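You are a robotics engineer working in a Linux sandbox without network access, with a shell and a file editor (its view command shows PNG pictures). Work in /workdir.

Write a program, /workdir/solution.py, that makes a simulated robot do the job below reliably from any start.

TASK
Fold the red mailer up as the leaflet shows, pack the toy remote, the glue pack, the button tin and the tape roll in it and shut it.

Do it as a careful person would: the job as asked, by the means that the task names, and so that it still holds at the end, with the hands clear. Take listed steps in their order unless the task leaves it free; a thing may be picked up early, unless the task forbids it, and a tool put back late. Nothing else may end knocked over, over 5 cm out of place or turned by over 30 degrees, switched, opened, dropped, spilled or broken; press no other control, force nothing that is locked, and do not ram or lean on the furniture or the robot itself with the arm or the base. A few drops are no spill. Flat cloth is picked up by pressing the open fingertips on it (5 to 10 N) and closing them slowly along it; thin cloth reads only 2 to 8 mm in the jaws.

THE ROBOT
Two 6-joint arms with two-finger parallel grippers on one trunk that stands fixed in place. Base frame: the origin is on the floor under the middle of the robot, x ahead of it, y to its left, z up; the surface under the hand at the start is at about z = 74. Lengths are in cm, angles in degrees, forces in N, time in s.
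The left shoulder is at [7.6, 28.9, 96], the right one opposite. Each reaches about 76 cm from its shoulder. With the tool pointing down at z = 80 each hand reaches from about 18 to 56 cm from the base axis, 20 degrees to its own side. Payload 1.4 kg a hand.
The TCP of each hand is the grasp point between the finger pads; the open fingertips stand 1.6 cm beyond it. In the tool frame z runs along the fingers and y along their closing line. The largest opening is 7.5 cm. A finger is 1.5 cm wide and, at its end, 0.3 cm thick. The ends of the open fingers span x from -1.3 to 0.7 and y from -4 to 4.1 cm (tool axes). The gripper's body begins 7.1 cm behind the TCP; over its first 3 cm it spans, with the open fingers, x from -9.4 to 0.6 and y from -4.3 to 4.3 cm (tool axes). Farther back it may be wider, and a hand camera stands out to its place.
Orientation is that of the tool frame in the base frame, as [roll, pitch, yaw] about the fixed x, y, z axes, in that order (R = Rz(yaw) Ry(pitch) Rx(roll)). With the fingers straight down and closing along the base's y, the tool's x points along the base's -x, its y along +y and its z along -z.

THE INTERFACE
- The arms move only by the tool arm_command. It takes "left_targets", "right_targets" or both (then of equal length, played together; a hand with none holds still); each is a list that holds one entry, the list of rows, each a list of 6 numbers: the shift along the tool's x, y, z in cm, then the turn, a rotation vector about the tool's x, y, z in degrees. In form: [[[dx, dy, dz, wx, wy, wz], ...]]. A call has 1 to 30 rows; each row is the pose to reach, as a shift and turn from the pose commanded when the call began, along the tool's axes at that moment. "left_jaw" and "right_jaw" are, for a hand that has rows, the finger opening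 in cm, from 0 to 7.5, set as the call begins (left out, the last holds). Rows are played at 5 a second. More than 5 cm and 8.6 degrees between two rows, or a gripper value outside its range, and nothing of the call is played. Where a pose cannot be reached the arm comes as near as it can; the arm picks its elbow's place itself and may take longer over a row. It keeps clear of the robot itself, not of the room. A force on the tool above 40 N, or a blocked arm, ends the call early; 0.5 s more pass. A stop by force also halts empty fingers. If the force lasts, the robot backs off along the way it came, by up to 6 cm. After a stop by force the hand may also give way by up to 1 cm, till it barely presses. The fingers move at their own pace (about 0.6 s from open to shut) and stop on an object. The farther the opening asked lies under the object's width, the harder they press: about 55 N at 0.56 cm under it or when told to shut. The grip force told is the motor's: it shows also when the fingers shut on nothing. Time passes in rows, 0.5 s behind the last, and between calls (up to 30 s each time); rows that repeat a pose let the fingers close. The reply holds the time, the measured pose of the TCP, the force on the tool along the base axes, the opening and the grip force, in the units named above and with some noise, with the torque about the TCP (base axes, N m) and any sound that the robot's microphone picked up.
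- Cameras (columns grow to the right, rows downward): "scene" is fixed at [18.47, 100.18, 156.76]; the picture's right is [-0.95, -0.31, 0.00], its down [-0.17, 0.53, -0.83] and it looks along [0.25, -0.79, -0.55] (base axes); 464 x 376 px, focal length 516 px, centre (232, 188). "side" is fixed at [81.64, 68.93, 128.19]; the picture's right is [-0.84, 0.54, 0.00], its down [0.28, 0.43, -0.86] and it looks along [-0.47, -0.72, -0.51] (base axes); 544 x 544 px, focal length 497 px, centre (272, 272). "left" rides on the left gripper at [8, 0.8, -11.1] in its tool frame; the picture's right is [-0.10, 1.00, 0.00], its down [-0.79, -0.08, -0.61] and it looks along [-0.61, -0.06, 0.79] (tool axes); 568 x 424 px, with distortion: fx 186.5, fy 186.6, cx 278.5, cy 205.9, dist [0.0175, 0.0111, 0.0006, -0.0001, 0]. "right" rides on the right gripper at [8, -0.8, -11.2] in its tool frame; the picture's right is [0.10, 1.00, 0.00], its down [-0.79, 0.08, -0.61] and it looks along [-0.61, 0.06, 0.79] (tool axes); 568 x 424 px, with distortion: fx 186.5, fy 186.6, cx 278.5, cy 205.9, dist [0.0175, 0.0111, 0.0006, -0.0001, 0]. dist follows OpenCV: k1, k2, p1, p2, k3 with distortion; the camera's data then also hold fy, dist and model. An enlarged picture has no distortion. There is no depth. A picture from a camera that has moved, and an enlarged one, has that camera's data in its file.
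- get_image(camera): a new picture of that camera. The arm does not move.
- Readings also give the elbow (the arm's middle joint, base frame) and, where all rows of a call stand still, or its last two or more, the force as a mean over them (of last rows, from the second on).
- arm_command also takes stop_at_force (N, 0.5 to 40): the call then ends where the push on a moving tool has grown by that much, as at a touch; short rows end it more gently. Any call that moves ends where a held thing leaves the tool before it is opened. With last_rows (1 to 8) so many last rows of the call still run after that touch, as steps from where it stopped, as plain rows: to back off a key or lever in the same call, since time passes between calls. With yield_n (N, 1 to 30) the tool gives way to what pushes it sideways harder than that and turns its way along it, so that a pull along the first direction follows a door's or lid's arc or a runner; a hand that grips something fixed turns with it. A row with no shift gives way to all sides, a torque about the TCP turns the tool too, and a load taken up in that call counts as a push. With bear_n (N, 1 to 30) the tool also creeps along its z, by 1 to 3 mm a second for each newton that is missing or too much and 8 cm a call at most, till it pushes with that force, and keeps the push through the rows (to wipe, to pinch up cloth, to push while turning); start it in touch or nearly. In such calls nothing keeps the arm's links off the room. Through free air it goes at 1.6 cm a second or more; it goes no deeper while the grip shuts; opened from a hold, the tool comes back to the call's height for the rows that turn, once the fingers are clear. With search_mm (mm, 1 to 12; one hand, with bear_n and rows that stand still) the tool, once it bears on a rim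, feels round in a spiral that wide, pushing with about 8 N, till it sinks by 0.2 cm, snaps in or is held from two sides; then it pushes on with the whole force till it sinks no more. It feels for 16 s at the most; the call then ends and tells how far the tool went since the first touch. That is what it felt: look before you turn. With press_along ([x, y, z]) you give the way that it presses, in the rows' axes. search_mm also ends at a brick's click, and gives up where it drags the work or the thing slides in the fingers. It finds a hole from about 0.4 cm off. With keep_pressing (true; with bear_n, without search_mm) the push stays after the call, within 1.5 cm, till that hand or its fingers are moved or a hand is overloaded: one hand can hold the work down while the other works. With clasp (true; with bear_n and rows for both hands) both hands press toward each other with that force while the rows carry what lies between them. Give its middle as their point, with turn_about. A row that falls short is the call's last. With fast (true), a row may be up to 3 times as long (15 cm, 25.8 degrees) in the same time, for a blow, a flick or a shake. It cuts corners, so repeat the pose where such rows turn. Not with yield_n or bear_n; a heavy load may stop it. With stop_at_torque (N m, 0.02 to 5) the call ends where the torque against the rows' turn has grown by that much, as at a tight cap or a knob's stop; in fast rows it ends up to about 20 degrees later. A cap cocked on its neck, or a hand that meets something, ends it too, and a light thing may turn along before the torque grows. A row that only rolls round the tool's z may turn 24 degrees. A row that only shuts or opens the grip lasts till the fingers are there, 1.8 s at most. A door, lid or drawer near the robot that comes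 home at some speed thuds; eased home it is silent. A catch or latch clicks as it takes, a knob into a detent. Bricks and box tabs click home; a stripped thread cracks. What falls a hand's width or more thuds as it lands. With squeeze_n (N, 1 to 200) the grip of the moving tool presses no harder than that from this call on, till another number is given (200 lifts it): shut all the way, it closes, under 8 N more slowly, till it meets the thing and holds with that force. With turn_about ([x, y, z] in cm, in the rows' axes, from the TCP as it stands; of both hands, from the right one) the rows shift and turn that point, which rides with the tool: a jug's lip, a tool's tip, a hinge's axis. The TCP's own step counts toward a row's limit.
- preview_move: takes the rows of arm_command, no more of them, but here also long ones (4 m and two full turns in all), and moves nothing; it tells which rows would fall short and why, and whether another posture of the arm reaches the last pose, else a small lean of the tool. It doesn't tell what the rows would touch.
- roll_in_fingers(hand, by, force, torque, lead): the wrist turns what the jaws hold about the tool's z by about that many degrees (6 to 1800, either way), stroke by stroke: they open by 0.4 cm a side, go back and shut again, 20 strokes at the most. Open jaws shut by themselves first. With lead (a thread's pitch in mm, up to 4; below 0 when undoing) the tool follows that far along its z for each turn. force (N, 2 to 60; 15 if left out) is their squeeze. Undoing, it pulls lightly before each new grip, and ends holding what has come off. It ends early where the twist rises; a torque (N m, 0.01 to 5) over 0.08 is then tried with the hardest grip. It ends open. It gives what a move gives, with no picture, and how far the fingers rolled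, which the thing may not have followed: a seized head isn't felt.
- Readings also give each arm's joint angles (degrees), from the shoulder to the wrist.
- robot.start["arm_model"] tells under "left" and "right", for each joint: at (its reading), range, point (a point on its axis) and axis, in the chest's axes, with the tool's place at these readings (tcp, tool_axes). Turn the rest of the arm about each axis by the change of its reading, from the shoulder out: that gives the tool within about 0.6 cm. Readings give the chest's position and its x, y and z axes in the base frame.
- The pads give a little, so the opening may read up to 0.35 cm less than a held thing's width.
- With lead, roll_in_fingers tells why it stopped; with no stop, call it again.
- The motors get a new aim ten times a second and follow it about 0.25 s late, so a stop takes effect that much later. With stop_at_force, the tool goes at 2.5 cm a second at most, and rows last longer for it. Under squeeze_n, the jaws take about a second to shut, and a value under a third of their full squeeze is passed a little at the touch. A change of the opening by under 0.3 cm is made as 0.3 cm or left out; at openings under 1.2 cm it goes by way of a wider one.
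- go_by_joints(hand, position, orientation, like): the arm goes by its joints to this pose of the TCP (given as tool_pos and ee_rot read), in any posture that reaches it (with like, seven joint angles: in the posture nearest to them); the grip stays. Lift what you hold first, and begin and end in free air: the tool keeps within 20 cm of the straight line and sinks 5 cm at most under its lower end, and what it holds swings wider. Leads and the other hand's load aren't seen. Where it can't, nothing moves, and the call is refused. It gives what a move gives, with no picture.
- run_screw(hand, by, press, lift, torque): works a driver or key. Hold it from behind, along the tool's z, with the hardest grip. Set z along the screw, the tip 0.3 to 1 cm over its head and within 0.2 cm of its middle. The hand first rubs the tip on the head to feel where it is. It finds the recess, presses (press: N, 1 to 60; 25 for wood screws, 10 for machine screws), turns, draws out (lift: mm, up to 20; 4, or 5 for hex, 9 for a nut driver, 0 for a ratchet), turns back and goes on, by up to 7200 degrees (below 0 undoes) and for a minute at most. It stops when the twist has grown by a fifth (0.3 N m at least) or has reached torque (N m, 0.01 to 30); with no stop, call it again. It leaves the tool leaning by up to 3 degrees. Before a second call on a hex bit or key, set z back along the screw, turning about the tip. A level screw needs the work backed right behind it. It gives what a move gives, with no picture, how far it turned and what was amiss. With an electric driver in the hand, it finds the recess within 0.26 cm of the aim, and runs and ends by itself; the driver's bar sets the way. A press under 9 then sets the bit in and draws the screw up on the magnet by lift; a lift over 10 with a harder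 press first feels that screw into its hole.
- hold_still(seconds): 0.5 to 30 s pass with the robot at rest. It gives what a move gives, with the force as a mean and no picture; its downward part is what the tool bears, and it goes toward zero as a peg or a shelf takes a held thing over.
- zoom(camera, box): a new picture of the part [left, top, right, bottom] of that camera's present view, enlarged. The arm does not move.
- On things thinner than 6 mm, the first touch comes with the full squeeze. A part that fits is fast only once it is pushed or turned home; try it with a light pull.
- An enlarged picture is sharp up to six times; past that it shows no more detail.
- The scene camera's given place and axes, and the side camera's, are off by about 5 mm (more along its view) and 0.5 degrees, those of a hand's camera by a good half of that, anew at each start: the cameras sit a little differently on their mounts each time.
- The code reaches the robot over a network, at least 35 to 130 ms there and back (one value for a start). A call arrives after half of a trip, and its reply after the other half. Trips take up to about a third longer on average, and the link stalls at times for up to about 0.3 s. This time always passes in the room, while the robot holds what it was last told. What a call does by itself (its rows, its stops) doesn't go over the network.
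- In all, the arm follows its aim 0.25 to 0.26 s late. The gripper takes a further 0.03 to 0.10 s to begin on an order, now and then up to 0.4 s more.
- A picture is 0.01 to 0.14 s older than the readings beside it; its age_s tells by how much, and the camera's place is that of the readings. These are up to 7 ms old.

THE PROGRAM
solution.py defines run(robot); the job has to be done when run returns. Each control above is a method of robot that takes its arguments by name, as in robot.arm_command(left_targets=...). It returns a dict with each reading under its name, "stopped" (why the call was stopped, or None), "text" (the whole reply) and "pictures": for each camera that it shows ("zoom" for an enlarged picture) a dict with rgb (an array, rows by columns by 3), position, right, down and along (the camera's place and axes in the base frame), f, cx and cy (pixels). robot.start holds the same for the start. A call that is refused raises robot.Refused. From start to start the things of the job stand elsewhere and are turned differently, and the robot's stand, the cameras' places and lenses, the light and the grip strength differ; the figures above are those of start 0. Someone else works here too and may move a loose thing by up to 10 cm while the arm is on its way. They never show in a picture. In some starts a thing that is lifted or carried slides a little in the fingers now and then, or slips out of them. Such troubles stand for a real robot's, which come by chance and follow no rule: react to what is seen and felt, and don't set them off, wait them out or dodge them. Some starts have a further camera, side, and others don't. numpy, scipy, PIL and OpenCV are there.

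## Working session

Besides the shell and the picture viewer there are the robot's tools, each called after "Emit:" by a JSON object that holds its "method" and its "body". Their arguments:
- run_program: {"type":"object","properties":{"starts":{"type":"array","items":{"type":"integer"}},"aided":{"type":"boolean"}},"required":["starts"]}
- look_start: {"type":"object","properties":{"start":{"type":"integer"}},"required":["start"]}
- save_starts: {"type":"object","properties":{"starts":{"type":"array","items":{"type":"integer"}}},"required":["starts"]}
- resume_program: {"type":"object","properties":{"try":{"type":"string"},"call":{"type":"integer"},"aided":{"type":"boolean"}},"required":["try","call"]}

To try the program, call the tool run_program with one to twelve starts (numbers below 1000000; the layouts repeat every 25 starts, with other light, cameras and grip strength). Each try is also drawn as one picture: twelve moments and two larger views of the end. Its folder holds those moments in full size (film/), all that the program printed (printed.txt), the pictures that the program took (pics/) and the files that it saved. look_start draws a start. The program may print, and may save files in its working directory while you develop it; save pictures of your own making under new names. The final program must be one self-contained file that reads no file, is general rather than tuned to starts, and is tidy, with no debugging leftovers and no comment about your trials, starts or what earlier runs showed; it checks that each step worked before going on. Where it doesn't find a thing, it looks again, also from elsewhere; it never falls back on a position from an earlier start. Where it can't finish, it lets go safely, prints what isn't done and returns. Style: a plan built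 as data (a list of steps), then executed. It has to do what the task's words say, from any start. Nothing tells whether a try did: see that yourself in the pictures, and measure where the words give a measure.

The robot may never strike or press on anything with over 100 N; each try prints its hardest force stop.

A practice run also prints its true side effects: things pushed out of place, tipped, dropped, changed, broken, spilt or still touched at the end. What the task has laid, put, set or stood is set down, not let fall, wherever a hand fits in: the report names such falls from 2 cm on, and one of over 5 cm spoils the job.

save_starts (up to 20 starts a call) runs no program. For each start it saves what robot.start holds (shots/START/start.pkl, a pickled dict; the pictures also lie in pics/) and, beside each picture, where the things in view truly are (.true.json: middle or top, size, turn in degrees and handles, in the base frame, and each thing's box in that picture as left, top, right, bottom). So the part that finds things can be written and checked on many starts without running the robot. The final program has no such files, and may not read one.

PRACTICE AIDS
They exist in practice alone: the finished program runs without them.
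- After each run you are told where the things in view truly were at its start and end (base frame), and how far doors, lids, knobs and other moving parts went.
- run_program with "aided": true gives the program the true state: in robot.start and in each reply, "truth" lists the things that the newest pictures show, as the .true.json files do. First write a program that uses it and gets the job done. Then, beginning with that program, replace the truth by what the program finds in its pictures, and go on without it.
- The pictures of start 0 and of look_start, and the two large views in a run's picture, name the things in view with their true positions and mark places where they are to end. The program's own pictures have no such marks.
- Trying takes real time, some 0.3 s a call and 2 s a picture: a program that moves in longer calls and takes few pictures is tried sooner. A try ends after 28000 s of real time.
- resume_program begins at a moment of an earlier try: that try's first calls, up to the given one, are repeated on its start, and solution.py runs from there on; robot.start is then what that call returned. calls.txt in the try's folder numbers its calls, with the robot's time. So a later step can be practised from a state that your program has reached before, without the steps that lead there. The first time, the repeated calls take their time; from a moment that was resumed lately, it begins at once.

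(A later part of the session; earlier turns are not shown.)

```bash
cd /workdir; wc -l src/*.py; cat src/a_geo.py src/b_box.py src/c_arm.py
```

```text
  109 src/a_geo.py
   49 src/b_box.py
  258 src/c_arm.py
  196 src/d_eye.py
  219 src/e_job.py
  428 src/f_fold.py
   77 src/g_goods.py
  164 src/h_pack.py
  153 src/i_shut.py
  102 src/y_plan.py
    5 src/z_run.py
 1760 total
import cmath
import contextlib
import math
import re

import cv2
import numpy as np
from scipy.optimize import least_squares
from scipy.spatial.transform import Rotation

TABLE = 74.0
SIDES = ('left', 'right')
X, Y, Z = np.eye(3)


# ---------------------------------------------------------------- geometry

def unit(v):
    v = np.asarray(v, float)
    return v / math.sqrt(v @ v)


def sin(degrees):
    return math.sin(math.radians(degrees))


def cos(degrees):
    return math.cos(math.radians(degrees))


def wrap(degrees, period=360):
    return (degrees + period / 2) % period - period / 2


def ramp(values, zero, one):
    return np.clip((values - zero) / (one - zero), 0, 1)


def rot(axis, degrees):
    return cv2.Rodrigues(unit(axis) * math.radians(degrees))[0]


def rotvec(R):
    return np.degrees(Rotation.from_matrix(R).as_rotvec())


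def pose(p, R=None):
    T = np.eye(4)
    T[:3, 3] = p
    if R is not None:
        T[:3, :3] = R
    return T


def about(point, axis, degrees):
    """The turn about a line."""
    R = rot(axis, degrees)
    return pose(point - R @ point, R)


def nudge(x):
    """The pose of a shift and a rotation vector in degrees."""
    return pose(x[:3], cv2.Rodrigues(np.radians(np.asarray(x[3:6], float)))[0])


def inv(T):
    return pose(-T[:3, :3].T @ T[:3, 3], T[:3, :3].T)


def at(T, p):
    return np.asarray(p, float) @ T[:3, :3].T + T[:3, 3]


def aim(z, x):
    """The orientation with this z axis and its x axis nearest to x."""
    z = unit(z)
    x = unit(np.asarray(x, float) - z * np.dot(z, x))
    return np.column_stack([x, np.cross(z, x), z])


def blend(A, B, s):
    turn = np.radians(rotvec(A[:3, :3].T @ B[:3, :3]))
    return pose(A[:3, 3] + s * (B[:3, 3] - A[:3, 3]), A[:3, :3] @ cv2.Rodrigues(s * turn)[0])


def gap(A, B):
    """Distance and angle between two poses."""
    cosine = (np.trace(A[:3, :3].T @ B[:3, :3]) - 1) / 2
    return np.linalg.norm(A[:3, 3] - B[:3, 3]), math.degrees(math.acos(min(1, max(-1, cosine))))


def near(A, B, distance, angle):
    return all(np.less(gap(A, B), (distance, angle)))


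def squared(columns):
    """The rotation matrix nearest to three rounded axes."""
    u, _, v = np.linalg.svd(np.column_stack(columns))
    return u @ v


def on_table(x, y, yaw):
    return pose([x, y, TABLE], rot(Z, yaw))


def heading(T):
    return math.degrees(math.atan2(T[1, 0], T[0, 0]))


# ---------------------------------------------------------------- the mailer
# Mailer frame: the origin lies under the middle of the floor, x points to the right side wall, y to the lid.

CARD = 0.3
RANGES = {'floor': (0, 30), 'front': (-3, 95), 'back': (-3, 95), 'lid': (-45, 92), 'tuck': (-20, 116)}
# name: (parent, a point of the crease, the crease's axis, outline of the right half or of the right-hand flap)
MIDDLE_PANELS = {
    'floor': (None, (0, 5.4), -X, [(10.8, -5.4), (10.8, 5.4)]),
    'front': ('floor', (0, -5.4), -X, [(0, -10.1), (0.55, -10.25), (0.92, -10.6), (1.06, -11.15), (10.5, -11.15), (10.5, -5.4)]),
    'back': ('floor', (0, 5.4), X, [(10.5, 5.4), (10.5, 11.2)]),
    'lid': ('back', (0, 11.2), X, [(9.68, 11.2), (9.68, 21.67)]),
    'tuck': ('lid', (0, 21.67), X, [(9.2, 21.67), (9.2, 24.7), (8.95, 25.7), (8.2, 26.48), (7.2, 26.75)]),
}
FLAPS = {
    'front ear': ('front', (10.5, 0), -Y, [(10.5, -5.55), (10.5, -11), (12.9, -10.8), (15.35, -9.4), (15.35, -5.95), (15.05, -5.55)]),
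    'back ear': ('back', (10.5, 0), -Y, [(10.5, 11), (10.5, 5.55), (15.05, 5.55), (15.35, 5.95), (15.35, 9.4), (12.9, 10.8)]),
    'outer': ('floor', (10.8, 0), -Y, [(10.8, 5.5), (10.8, -5.5), (16.63, -5.5), (16.63, 5.5)]),
    'top': ('outer', (16.63, 0), -Y, [(16.63, 5.13), (16.63, -5.13), (17.3, -5.1), (17.3, 5.1)]),
    'inner': ('top', (17.3, 0), -Y, [(17.3, 5.1), (17.3, -5.1), (22.7, -4.8), (22.7, 4.8)]),
    'wing': ('lid', (9.65, 0), -Y, [(9.68, 20.85), (9.68, 11.35), (10.6, 11.5), (11.6, 12.1), (12.6, 13.05), (13.6, 14.35),
                                   (14.5, 15.8), (14.5, 19.2)]),
}


def build_panels():
    """All panels as name: (parent, crease point, crease axis, anticlockwise outline), parents first."""
    panels = {}
    for name, (parent, point, axis, half) in MIDDLE_PANELS.items():
        outline = half + [(-u, v) for u, v in half[::-1] if u]
        panels[name] = (parent, np.array([*point, CARD / 2]), axis, np.array(outline, float))
    for side, s in (('left', -1), ('right', 1)):
        for name, (parent, point, axis, outline) in FLAPS.items():
            parent = parent if parent in MIDDLE_PANELS else f'{side} {parent}'
            panels[f'{side} {name}'] = (parent, np.array([s * point[0], 0, CARD / 2]), s * axis, np.array(outline)[::s] * (s, 1))
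    return panels


PANELS = build_panels()


def panel_poses(place, angles):
    """For each panel the pose that carries it from the flat blank to where it is folded to."""
    poses = {}
    for name, (parent, point, axis, _) in PANELS.items():
        base, angle = poses.get(parent, place), angles.get(name, 0)
        poses[name] = base @ about(point, axis, angle) if angle else base
    return poses


# ---------------------------------------------------------------- the arms

JOINTS = [0, 1, 3, 4, 5, 6]
PLAY = np.array([0.39, 0.36, 0.25, 0.55, 0.6, 0.65])          # degrees that friction holds a free joint back by
DRAG = np.array([0.1, 0.11, 0.12, 0.3, 1.0, 0.7])             # and more for each N m that its motor gives
SAG = np.array([0, -0.015, -0.035, -0.1, -0.25, 0])           # degrees it trails by for each N m of the arm's weight
LEAD = np.array([0, 0, 0, 0.45, 0.45, 0.45])                  # rows by which a joint follows later than the shoulder
GIVE = np.degrees(1 / np.array([80, 80, 80, 10, 10, 10.]))     # degrees a joint gives for each N m
FLEX = 0.1 * GIVE                                             # the give that the readings do not show
TIP = np.array([0, 0, 1.6])                                   # between the fingertips, tool frame
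FREE = np.zeros(6)                                            # a push: force (N) and moment about TIP (N cm), base axes
USUAL_ERRORS = np.r_[np.zeros(6), 0, 0.09, 0, 0.7, 1.2, 0, np.zeros(12)]


class Failed(Exception):
    """A step did not work."""


def need(condition, complaint):
    if not condition:
        raise Failed(complaint)


def read_pose(reply, side):
    return pose(reply[side + '_tool_pos'], Rotation.from_euler('xyz', reply[side + '_ee_rot'], degrees=True).as_matrix())


def camera_pose(picture):
    return pose(picture['position'], squared([picture['right'], picture['down'], picture['along']]))


class Linkage:
    """Forward and inverse kinematics of one arm, from the model that the robot gives."""

    def __init__(self, start, side):
        model, chest = start['arm_model'][side], np.array(start['chest position'])
        self.q0 = np.array(model['at'])[JOINTS]
        self.range = np.array(model['range'])[JOINTS]
        self.point = np.array(model['point'])[JOINTS] + chest
        self.axis = np.array([unit(model['axis'][i]) for i in JOINTS])
        self.tool = pose(np.array(model['tcp']) + chest, squared(model['tool_axes']))
        wrist = self.point[5] + self.axis[5] * (self.axis[5] @ (self.point[4] - self.point[5]))
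        self.wrist = at(inv(self.tool), wrist)
        self.roll = self.tool[:3, :3].T @ self.axis[5]
        self.normal = self.axis[1] * np.sign(self.axis[1] @ np.cross(Z, self.point[1] - self.point[0]))
        out = np.cross(self.normal, Z)
        self.azimuth = math.atan2(out[1], out[0])
        plane = [complex((p - self.point[0]) @ out, p[2]) for p in (*self.point[1:4], wrist)]
        self.shoulder, self.links = plane[0], np.diff(plane)
        self.hand = cmath.phase(complex(self.axis[5] @ out, self.axis[5][2]))
        self.swing = math.acos(self.axis[5] @ self.normal)
        self.signs = np.sign([self.axis[0][2], *(self.axis[1:4] @ self.normal), -np.cross(self.axis[4], self.axis[5]) @ self.normal])

    def forward(self, q):
        """The tool's pose, and a point and the direction of each joint's axis."""
        R, shift, points, axes = np.eye(3), np.zeros(3), [], []
        for axis, point, angle in zip(self.axis, self.point, np.radians(q - self.q0)):
            points.append(R @ point + shift)
            axes.append(R @ axis)
            R = R @ cv2.Rodrigues(axis * angle)[0]
            shift = points[-1] - R @ point
        return pose(shift, R) @ self.tool, np.array(points), np.array(axes)

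    def inverse(self, T):
        """Joint angles for a pose, and the margin (degrees) to the nearest limit, below zero if out of reach."""
        wrist, roll = at(T, self.wrist) - self.point[0] * (1, 1, 0), T[:3, :3] @ self.roll
        azimuth = math.atan2(wrist[1], wrist[0])
        c, s = math.cos(azimuth), math.sin(azimuth)
        pitch = self.hand - cmath.phase(complex(roll[0] * c + roll[1] * s, roll[2]))
        upper, fore, last = self.links
        span = complex(wrist[0] * c + wrist[1] * s, wrist[2]) - last * cmath.exp(-1j * pitch) - self.shoulder
        cosine = (abs(span) ** 2 - abs(upper) ** 2 - abs(fore) ** 2) / (2 * abs(upper) * abs(fore))
        elbow = cmath.phase(fore / upper) + math.acos(min(0.985, max(-1, cosine)))
        lift = cmath.phase((upper + fore * cmath.exp(-1j * elbow)) / span)
        swing = math.acos(min(1, max(-1, roll[1] * c - roll[0] * s))) - self.swing
        turns = np.array([azimuth - self.azimuth, lift, elbow, pitch - lift - elbow, swing])
        R = cv2.Rodrigues(Z * turns[0])[0] @ cv2.Rodrigues(self.normal * pitch)[0]
        R = R @ cv2.Rodrigues(self.axis[4] * self.signs[4] * swing)[0]
        rest = R.T @ T[:3, :3] @ self.tool[:3, :3].T
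        spin = math.atan2(np.array([rest[2, 1] - rest[1, 2], rest[0, 2] - rest[2, 0], rest[1, 0] - rest[0, 1]]) @ self.axis[5],
                          np.trace(rest) - 1)
        q = wrap(self.q0 + np.degrees(np.append(turns * self.signs, spin)))
        return q, min(np.min(q - self.range[:, 0]), np.min(self.range[:, 1] - q), 100 * (0.985 - cosine))

    def halfway(self, A, B):
        """The pose between two others, turned the way round that the joints allow."""
        turned = self.forward((self.inverse(A)[0] + self.inverse(B)[0]) / 2)[0]
        return pose((A + B)[:3, 3] / 2, turned[:3, :3])


def joint_torques(points, axes, where, force):
    """Torque (N m) on each joint from a force at a place."""
    arm = where - points
    return (axes[:, 0] * (arm[:, 1] * force[2] - arm[:, 2] * force[1]) + axes[:, 1] * (arm[:, 2] * force[0] - arm[:, 0] * force[2])
            + axes[:, 2] * (arm[:, 0] * force[1] - arm[:, 1] * force[0])) / 100


def weight_torques(T, points, axes):
    """Torque on each joint from the arm's own weight."""
    masses = (((points[1] + points[2]) / 2, 1.2, 1), ((points[2] + points[3]) / 2, 0.9, 2), (points[4], 0.8, 3),
              (at(T, [-4.4, 0, -9]), 0.7, 5))
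    return sum(joint_torques(points, axes, centre, -9.8 * mass * Z) * (np.arange(6) <= last) for centre, mass, last in masses)


def body_room(T):
    """How far the hand's body, camera and wrist stay from the robot's trunk, and from the posts under its shoulders."""
    corners = [(10, 1.9, -13.4), (10, 1.9, -10.6), (0.8, 3.6, -8.2), (-9.2, 3.6, -8.2), (-4.4, 0, -19.7)]
    x, y, z = at(T, np.concatenate([corners, np.multiply(corners, (1, -1, 1))])).T
    return np.maximum(x - 16.8, z - 86.3).min(), np.hypot(x - 6, abs(y) - 30).min() - 5.5


class Arm(Linkage):
    """One arm: its readings, what it was last told, and how its true pose departs from the readings."""

    def __init__(self, start, side):
        super().__init__(start, side)
        self.side, self.sign = side, 1 if side == 'right' else -1
        self.errors = USUAL_ERRORS                            # joint offsets, joint flex, camera mount, arm mount
        self.read_in(start)
        self.mount = inv(self.read) @ camera_pose(start['pictures'][side])
        self.heading, self.play, self.told = np.zeros(6), 2 * PLAY, self.read
        self.goal, self.push, self.planned = self.now(), FREE, self.q

    def read_in(self, reply):
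        self.q = np.array(reply[self.side + '_joint angles'])[JOINTS]
        self.read = read_pose(reply, self.side)
        self.width = reply[self.side + '_gripper_width']

    def true_pose(self, q, errors, load=0):
        """Where the tool is at these joint readings, under a load given as joint torques."""
        bent = q + errors[:6] + errors[6:12] * weight_torques(*self.forward(q)) + FLEX * load
        middle = pose([42, 0, TABLE])
        return middle @ nudge(errors[18:]) @ inv(middle) @ self.forward(bent)[0]

    def load(self):
        """Torque on each joint from what the tool touches, as far as it exceeds the joint's friction."""
        lag = self.inverse(self.read)[0] - self.inverse(self.told)[0]
        return (lag - np.clip(lag, -self.play, self.play)) / GIVE

    def now(self):
        return self.true_pose(self.q, self.errors, self.load()) @ inv(self.forward(self.q)[0]) @ self.read

    def solve(self, goal, push=FREE):
        """Joint readings at which the tool is truly at goal while it pushes, the torques of that push, and the margin."""
        q, margin = self.inverse(goal)
        for _ in range(2):
            T, points, axes = self.forward(q)
            torques = joint_torques(points, axes, at(T, TIP), push[:3]) + axes @ push[3:] / 100
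            q, margin = self.inverse(T @ inv(self.true_pose(q, self.errors, -torques)) @ goal)
        return q, torques, margin

    def reaches(self, goal, margin=1):
        q, _, spare = self.solve(goal)
        return spare > margin and min(body_room(self.forward(q)[0])) > 0.8

    def orders(self, aims):
        """The poses to tell for a run of aims, with the slow wrist joints led ahead."""
        aimed, q = np.array(aims).transpose(1, 0, 2)
        aimed = aimed + LEAD * np.diff(q, axis=0, append=q[-1:])
        poses = [self.forward(row)[0] for row in np.clip(aimed, self.range[:, 0] + 2.5, self.range[:, 1] - 2.5)]
        return [pose(max(0, 0.5 - body_room(T)[0]) * unit(X + Z) * 1.4) @ T for T in poses]


class Rig:
    """Moves the arms to true poses, making up for friction, sag and the give of the joints."""

    def __init__(self, robot):
        self.robot = robot
        self.arms = {side: Arm(robot.start, side) for side in SIDES}
        self.clicks, self.astray = 0, set()                   # clicks heard, and the arms whose last move was cut short

    def call(self, name, **arguments):
        reply = getattr(self.robot, name)(**arguments)
        if 'left_tool_pos' in reply:
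            for arm in self.arms.values():
                arm.read_in(reply)
        self.clicks += reply['text'].count('click')
        return reply

    def wait(self, seconds):
        if self.call('hold_still', seconds=seconds)['stopped']:
            self.cut_short(SIDES)

    def cut_short(self, sides):
        for arm in map(self.arms.get, sides):
            arm.told = arm.read
            arm.goal, arm.push, arm.planned = arm.now(), FREE, arm.q
        self.astray.update(sides)
        raise Failed('an arm was stopped')

    def rejoin(self, side):
        """After a move that was cut short, sends the arm to where it is, so that its commanded pose is known again."""
        arm = self.arms[side]
        if side in self.astray:
            T = arm.read
            self.call('go_by_joints', hand=side, position=T[:3, 3].tolist(), like=np.insert(arm.q, 2, 0).tolist(),
                      orientation=Rotation.from_matrix(T[:3, :3]).as_euler('xyz', degrees=True).tolist())
            arm.told, arm.goal = T, arm.now()
            self.astray.remove(side)

    def move(self, paths, jaws=None, step=3.0, turn=7.0, hold=0, **options):
        """Plays paths {side: [pose or (pose, push)]} together and eases into their ends."""
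        legs = {}
        for side, path in paths.items():
            arm, path = self.arms[side], path if isinstance(path, list) else [path]
            legs[side] = [(arm.goal, arm.push)] + [p if isinstance(p, tuple) else (p, FREE) for p in path]
            if not arm.push.any():
                arm.planned = arm.q
        count = max(map(len, legs.values()))
        legs = {side: path + path[-1:] * (count - len(path)) for side, path in legs.items()}
        rows = {side: [] for side in paths}
        for i in range(count - 1):
            sizes = np.array([(*gap(path[i][0], path[i + 1][0]), np.linalg.norm((path[i][1] - path[i + 1][1])[:3]))
                              for path in legs.values()])
            parts = max(1, math.ceil((sizes / (step, turn, 5)).max() - 1e-6))
            shares = list(np.arange(1, parts + 1) / parts)
            if i == count - 2 and (sizes[:, :2] / parts > (0.7, 2.5)).any():
                shares[-1:] = 1 - 0.4 / parts, 1 - 0.1 / parts, 1
            for side, path in legs.items():
                (A, a), (B, b) = path[i:i + 2]
                rows[side] += [self.row(self.arms[side], blend(A, B, s), a + s * (b - a)) for s in shares]
        for side, width in (jaws or {}).items():
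            options[side + '_jaw'] = float(width)
        self.play({side: self.arms[side].orders(aims + aims[-1:] * hold) for side, aims in rows.items()}, options)

    def row(self, arm, goal, push):
        """The joint readings to aim at so that the arm comes to goal and pushes there, and those it will then have."""
        q, torques, arm.margin = arm.solve(goal, push)
        arm.heading = np.clip(arm.heading + (q - arm.planned) / 0.15, -1, 1)
        weight = weight_torques(*arm.forward(q))
        arm.goal, arm.push, arm.planned, arm.play = goal, push, q, PLAY + DRAG * abs(torques - weight)
        return q + GIVE * torques + arm.play * arm.heading + SAG * weight, q

    def play(self, poses, options):
        rows = {side: [self.arms[side].told] for side in poses}
        for targets in zip(*poses.values()):
            sizes = [gap(done[-1], target) for done, target in zip(rows.values(), targets)]
            parts = max(1, math.ceil((np.array(sizes) / (4.8, 8.4)).max()))
            for done, target in zip(rows.values(), targets):
                done += [blend(done[-1], target, s) for s in np.arange(1, parts + 1) / parts]
        count = len(next(iter(rows.values())))
        for first in range(1, count, 30):
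            arguments = dict(options)
            for side, path in rows.items():
                arm = self.arms[side]
                shifts = [inv(arm.told) @ T for T in path[first:first + 30]]
                arguments[side + '_targets'] = [[[*D[:3, 3].tolist(), *rotvec(D[:3, :3]).tolist()] for D in shifts]]
                arm.told = path[first:first + 30][-1]
            reply = self.call('arm_command', **arguments)
            short = 'out of reach' in reply['text']
            if reply['stopped'] and 'left the tool' in reply['text'] and not short:
                row = min(first + int(re.search(r'row (\d+)', reply['text'])[1]) - 1, count - 1)
                rest = {side: rows[side][row:] if side in rows else [arm.told] * (count - row) for side, arm in self.arms.items()}
                for arm in self.arms.values():
                    arm.told = arm.read
                return self.play(rest, options)
            if reply['stopped'] or short:
                self.cut_short(SIDES if reply['stopped'] else rows)
```

```bash
cd /workdir; cat src/g_goods.py src/h_pack.py
```

```text
# ---------------------------------------------------------------- seeing the goods
# A thing's pose is that of the middle of its underside, with x along its length.

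SIZES = {'toy remote': (14, 4, 1.8), 'glue pack': (5.8, 2.6, 2), 'tape roll': (4.1, 4.1, 1.9), 'button tin': (3.9, 3.9, 2)}
MAT, CORE = 0.8, 2.3                                          # the thickness of a mat, the width of the tape roll's hole


def colours(job, view, name):
    """Where a picture has the colour of a thing (for the tape roll: of its hole), what may border on it, and that of a mat."""
    logs = np.log(view.colour + 10)
    tints = np.stack([logs[..., 0] - logs[..., 1], logs[..., 2] - logs[..., 1], logs.max(2)], 2)
    table = sample(tints, view.project(GROUND[job.room > 1.5][::3, None])[0])[:, 0]
    wood = table[(abs(table[:, 0] - 0.27) < 0.25) & (abs(table[:, 1] + 0.45) < 0.3) & (table[:, 2] > 4.3)]
    red, blue, light = np.moveaxis(tints - (np.median(wood, 0) if len(wood) > 30 else (0.2, -0.3, 5.2)), 2, 0)
    plain = ramp(red, -0.48, -0.34) * ramp(red, 0.35, 0.2)
    own = {'toy remote': plain * ramp(1.2 * blue - light, 0.6, 0.8),
           'glue pack': ramp(red + 0.3 * blue, 0.04, 0.12) * ramp(red - blue, 0.25, 0.4) * ramp(blue, 0.15, 0),
           'button tin': ramp(blue, -0.25, -0.45) * ramp(red + 0.3 * blue, 0.08, 0),
           'tape roll': ramp(light - cv2.dilate(light.copy(), np.ones((25, 25))), -0.5, -0.9)}[name] * view.colour.any(2)
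    border = (1 - own) * (plain * ramp(blue, -0.2, -0.05) if name == 'tape roll' else 1)
    return own, border, ramp(red, -0.3, -0.4)


def outline(size, grown=0):
    """Points round a thing's underside."""
    ways = np.array([(cos(angle), sin(angle), 0) for angle in range(10, 370, 20)])
    return (ways if size[0] == size[1] else np.sign(ways)) * (np.array(size) / 2 + grown)


def cover(view, name, thing, grown=0):
    """The pixels that a thing covers (for the tape roll: the top of its hole)."""
    size, mask = SIZES[name], np.zeros(view.card.shape, np.uint8)
    rim, levels = (outline((CORE, CORE, 0), grown), size[2:]) if name == 'tape roll' else (outline(size, grown), (0, size[2]))
    pixels = view.project(at(thing, np.concatenate([rim + level * Z for level in levels])))[0]
    return cv2.fillConvexPoly(mask, cv2.convexHull(np.round((np.clip(pixels, -2000, 2000) - 0.5) * 8).astype(np.int32)), 1, shift=3)


def fit_thing(view, name, guess, own, border):
    """Shifts a thing in its own plane to fit the picture; returns how well it then does (0 to 1), and its pose."""
    area, evidence = cover(view, name, guess).sum() + 1, (2 * own - 1).astype(np.float32)

    def score(x):
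        return cv2.sumElems(evidence * cover(view, name, shifted(guess, x)))[0] / area - 0.01 * np.hypot(*x[:2])

    thing = shifted(guess, climb(score, np.zeros(3), [0.6, 0.6, 8 * (SIZES[name][0] != SIZES[name][1])])[0])
    inside = cover(view, name, thing, -0.2) > 0
    around = cover(view, name, thing, 0.7) > cover(view, name, thing, 0.25)
    whole = inside.sum() > 15 and around.any() and not (inside[[0, -1]].any() or inside[:, [0, -1]].any())
    return whole and own[inside].mean() * border[around].mean(), thing


def patches(view, name, own):
    """Rough poses for the patches of a thing's colour that are about its size."""
    length, width, height = (CORE, CORE, 2 * SIZES[name][2]) if name == 'tape roll' else SIZES[name]
    for contour in cv2.findContours((own > 0.5).astype(np.uint8), cv2.RETR_LIST, cv2.CHAIN_APPROX_SIMPLE)[0]:
        points = view.on_plane(contour[:, 0] + 0.5, TABLE + MAT + height / 2)[:, :2].astype(np.float32)
        (x, y), sides, yaw = cv2.minAreaRect(points)
        if 0.6 * length < max(sides) < length + 4.5 and 0.5 * width < min(sides) < width + 4 and 15 < x < 85 and abs(y) < 70:
            yield from (pose(MAT * Z) @ on_table(x, y, yaw + 90 * (sides[1] > sides[0]) + turn) for turn in (0, 90)[:1 + (4.5 < length < 7)])


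def in_tray(job, thing):
    return np.all(abs(at(inv(job.place), thing[:3, 3])[:2]) < (10.5, 5.4))


def spot(job, view, name, guesses=()):
    """The best fit of a thing that lies on a mat, on the table or in the tray."""
    own, border, mat = colours(job, view, name)
    fits = [fit_thing(view, name, guess, own, border) for guess in (*guesses, *patches(view, name, own))]
    quality, thing = max(fits, key=lambda fit: fit[0], default=(0, None))
    if not quality:
        return 0, None
    on_mat = sample(mat, view.project(at(thing, outline(SIZES[name], 1.3)))[0]).mean() > 0.25
    ray = at(thing, SIZES[name][2] / 2 * Z) - view.place[:3, 3]
    drop = TABLE + (CARD if in_tray(job, thing) else MAT * on_mat) - thing[2, 3]
    return fit_thing(view, name, pose(ray * drop / ray[2]) @ thing, own, border)

# ---------------------------------------------------------------- packing

SLOTS = {'toy remote': (0, 2.65), 'glue pack': (0, -1.9), 'tape roll': (5.5, -1.65), 'button tin': (5.4, -1.6)}
GRIP_HEIGHT = 0.75


def grip_pose(point, bearing, lean, roll=0):
    """The fingertips at a point, leaning from the vertical toward a bearing."""
    ahead = np.array([cos(bearing), sin(bearing), 0])
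    R = rot(ahead, roll) @ aim(ahead * sin(lean) - Z * cos(lean), -ahead)
    return pose(point - R @ TIP, R)


def view_of_tray(job, side):
    """Takes a hand to where its camera looks down into the tray, and back; returns that view."""
    between = job.target(side, (8, -4, 11), 45, 14, 28)
    job.move({side: [between, job.target(side, (-0.5, -1.5, 11.5), 90, 8, 18)]}, {side: 6}, hold=1)
    view = job.view(side)
    job.move({side: [between, job.parked(side)]})
    return view


def lookouts(job):
    """Takes the hands from one lookout over the table to the next; gives the views at each."""
    for x, y, z, bearing, lean in ((40, 30, 18, 0, 10), (44, 44, 18, 0, 32), (36, 44, 18, 30, 12), (42, 30, 22, -5, 42)):
        job.move({side: grip_pose((x, -arm.sign * y, TABLE + z), -arm.sign * bearing, lean) for side, arm in job.arms.items()},
                 dict.fromkeys(SIDES, 0), hold=1)
        yield list(map(job.view, SIDES))
    job.park(*SIDES)
    yield list(map(job.view, SIDES))
    for side in SIDES:
        yield [view_of_tray(job, side)]


def look_for(job, name):
    best, thing = 0, None
    for views in lookouts(job):
        best, thing = max([(best, thing), *(spot(job, view, name) for view in views)], key=lambda fit: fit[0])
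        if best > 0.68:
            break
    need(best > 0.4, f'the {name} is not seen')
    return thing


def lies_well(job, name, thing):
    """Whether a thing lies about in its slot, clear of where the wings and the tuck flap go."""
    u, v, _ = at(inv(job.place) @ thing, outline(SIZES[name])).T
    (slot_u, slot_v), (length, width, _) = SLOTS[name], SIZES[name]
    in_slot = abs(abs(u) - slot_u).max() < length / 2 + 1.5 and abs(v - slot_v).max() < width / 2 + 1.5
    return in_slot and abs(u).max() < 8.6 and v.min() > -4.6


def hand_meets(T, opening, points):
    """Whether any of the points lies in the fingers, the body or the camera of a hand."""
    x, y, back = (at(inv(T), points) * (1, 1, -1) + TIP).T
    fingers = (back > 0) & (back < 9) & (x > -1.5 - 0.8 * back) & (x < 0.9) & (abs(y) < opening / 2 + 0.4 + 0.3 * back)
    body = (back > 8) & (back < 24) & (x > -10) & (x < 1.2) & (abs(y) < 5.5)
    camera = (back > 11) & (back < 16) & (x > 0) & (x < 11) & (abs(y) < 3)
    return (fingers | body | camera).any()


def way_in(job, name, thing, grip, across):
    """The pose from which the hand comes to a grip, and its opening: narrow and from above within the tray."""
    if in_tray(job, thing):
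        return pose(7 * Z) @ grip, SIZES[name][across] + 1.3
    return grip @ pose(-5 * Z), min(7.5, SIZES[name][across] + 3)


def choose_grip(job, side, name, thing):
    """The easiest grip, if any, that the arm reaches clear of the mailer: its pose, its lean, and whether it spans the thing's width."""
    arm, (length, width, _), point = job.arms[side], SIZES[name], thing[:3, 3] + GRIP_HEIGHT * Z
    outward = heading(job.place) + 90 if in_tray(job, thing) else math.degrees(math.atan2(point[1] + 30 * arm.sign, point[0] - 6))
    if length == width:
        ways = [(outward + turn, False) for turn in range(-120, 121, 15)]
    else:
        ways = [(heading(thing) + turn, turn % 180 == 0) for turn in range(0, 360, 180 if length > 7 else 90)]
    grips = [(abs(lean - (0 if length > 7 else 21)) + 3 * abs(roll) + abs(wrap(bearing - outward)) / 10 + 15 * across,
              bearing, lean, roll, across) for bearing, across in ways for lean in range(0, 50, 3) for roll in (0, -7, 7, -14, 14, -21, 21)]
    rim = rim_points(job.place, job.angles, 99 * Z)
    middles = np.array([part.mean(0) for part in np.split(rim, PANEL_STARTS)])[OWNER]
    card = np.concatenate([middles + share * (rim - middles) for share in (1, 0.7, 0.4)])
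    brush = 1.6 * in_tray(job, thing)                         # between the walls the fingers may brush the card
    for _, bearing, lean, roll, across in sorted(grips):
        T = grip_pose(point, bearing, lean, roll)
        hover, opening = way_in(job, name, thing, T, across)
        if all(arm.inverse(U)[1] > 4.5 and min(body_room(U)) > 1 and not hand_meets(U, opening - brush, card)
               for U in (T, pose(3.5 * Z) @ T, hover, pose(2 * Z) @ hover)):
            return T, lean, across
    return None


def pick_up(job, side, name, thing):
    """Looks at a thing from close by and grips it gently; returns the grip's lean and whether it spans the width."""
    arm, looked_from = job.arms[side], None
    for _ in range(4):
        choice = choose_grip(job, side, name, thing)
        need(choice, f'the {name} is out of reach')
        T, lean, across = choice
        hover, opening = way_in(job, name, thing, T, across)
        if looked_from is not None and near(looked_from, hover, 1.5, 9):
            break
        job.move({side: [pose(2 * Z) @ hover, hover]}, {side: 7.5}, hold=1)
        looked_from = hover
        if not in_tray(job, thing):
            quality, thing = spot(job, job.view(side), name, [thing])
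            need(quality > 0.5, f'the {name} is not where it was seen')
    job.move({side: hover}, {side: opening})
    job.move({side: T}, step=1.2, hold=1)
    job.move({side: T}, hold=1)
    job.move({side: T}, {side: 0}, hold=10, squeeze_n=10)
    need(1.4 < arm.width < SIZES[name][across] + 1, f'the hand missed the {name}')
    job.carrier = side
    return lean, across


def put_in(job, side, name, lean, across):
    """Carries the gripped thing over the wall, sets it down on the floor and lets go; returns where it should lie."""
    arm, size, (u, v) = job.arms[side], SIZES[name], SLOTS[name]
    u = -u if u and any(abs(thing[0, 3] - arm.sign * u) < 2.5 for thing in job.packed.values()) else u
    way = (90, lean if size[0] > 7 else min(lean, 27), 22) if across else (0, -1.4 * u, 21)
    above, inside, low = (-0.5, 0.4, 1.6) if size[0] > 7 else (-3.8, -2.5, -2.4) if not across else (-2, -1.9, -1.9)
    grasp, held = inv(grip_pose(GRIP_HEIGHT * Z, 0, lean)) @ pose(0, rot(Z, 0 if across else 90)), arm.width

    def carried(v, z, u=1.1 * u):
        T = job.target(side, (u, v, z), *way, tip=grasp[:3, 3] * (1, arm.sign, 1))[0]
        return pose((TABLE + z - at(T @ grasp, outline(size))[:, 2].min()) * Z) @ T

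    def carry(path, **options):
        job.move({side: path}, **options)
        need(arm.width > held - 0.7, f'the {name} slipped out of the fingers')

    out = abs(at(inv(job.place) @ arm.goal, TIP)[0])
    if out > 16:
        lifted, beside = pose(3.5 * Z) @ arm.goal, carried(-6, 4.3, 26)
        round_the_lid = pose(arm.sign * np.clip(29 - out, 0, 5) * job.place[:3, 0]) @ arm.halfway(lifted, beside)
        carry([pose(1.5 * Z) @ arm.goal, lifted, round_the_lid, beside])
        carry([carried(-6, 7.5, 23), carried(-5, 7.5, u + 5.5), carried(above, 7.5)])
    else:
        carry([pose(2 * Z) @ arm.goal, pose(8 * Z) @ arm.goal, carried(above, 7.5)])
    over, down = carried(v, 0.8, u), carried(v, CARD, u)
    carry([carried(inside, 6.3), carried(low, 2.5), carried((low + v) / 2, 1.1), over], step=1, hold=2)
    carry([over], hold=2)
    carry([down, (down, np.r_[-1.5 * Z, 0, 0, 0])], hold=1)
    job.carrier = None
    job.move({side: down}, {side: max(held, size[across]) + 0.7}, hold=3, squeeze_n=200)
    job.move({side: [carried((v + low) / 2, 2.5, u), carried(inside, 6.3), carried(above, 8.5)]}, step=1.5)
    return job.place @ pose([arm.sign * u, v, CARD])


def pack(job, name):
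    """Finds a thing and puts it in the tray; looks how it lies there and, if need be, takes it again."""
    job.locate()
    thing = look_for(job, name)
    side = 'left' if thing[1, 3] > job.place[1, 3] else 'right'
    job.park(OTHER[side])
    for moves_left in (2, 1, 0):
        if in_tray(job, thing):
            quality, thing = spot(job, view_of_tray(job, side), name, [thing])
            need(quality > 0.3 and in_tray(job, thing), f'the {name} is not in the tray')
            if not moves_left or lies_well(job, name, thing) or not choose_grip(job, side, name, thing):
                break
        thing = put_in(job, side, name, *pick_up(job, side, name, thing))
    job.packed[name] = inv(job.place) @ thing
```

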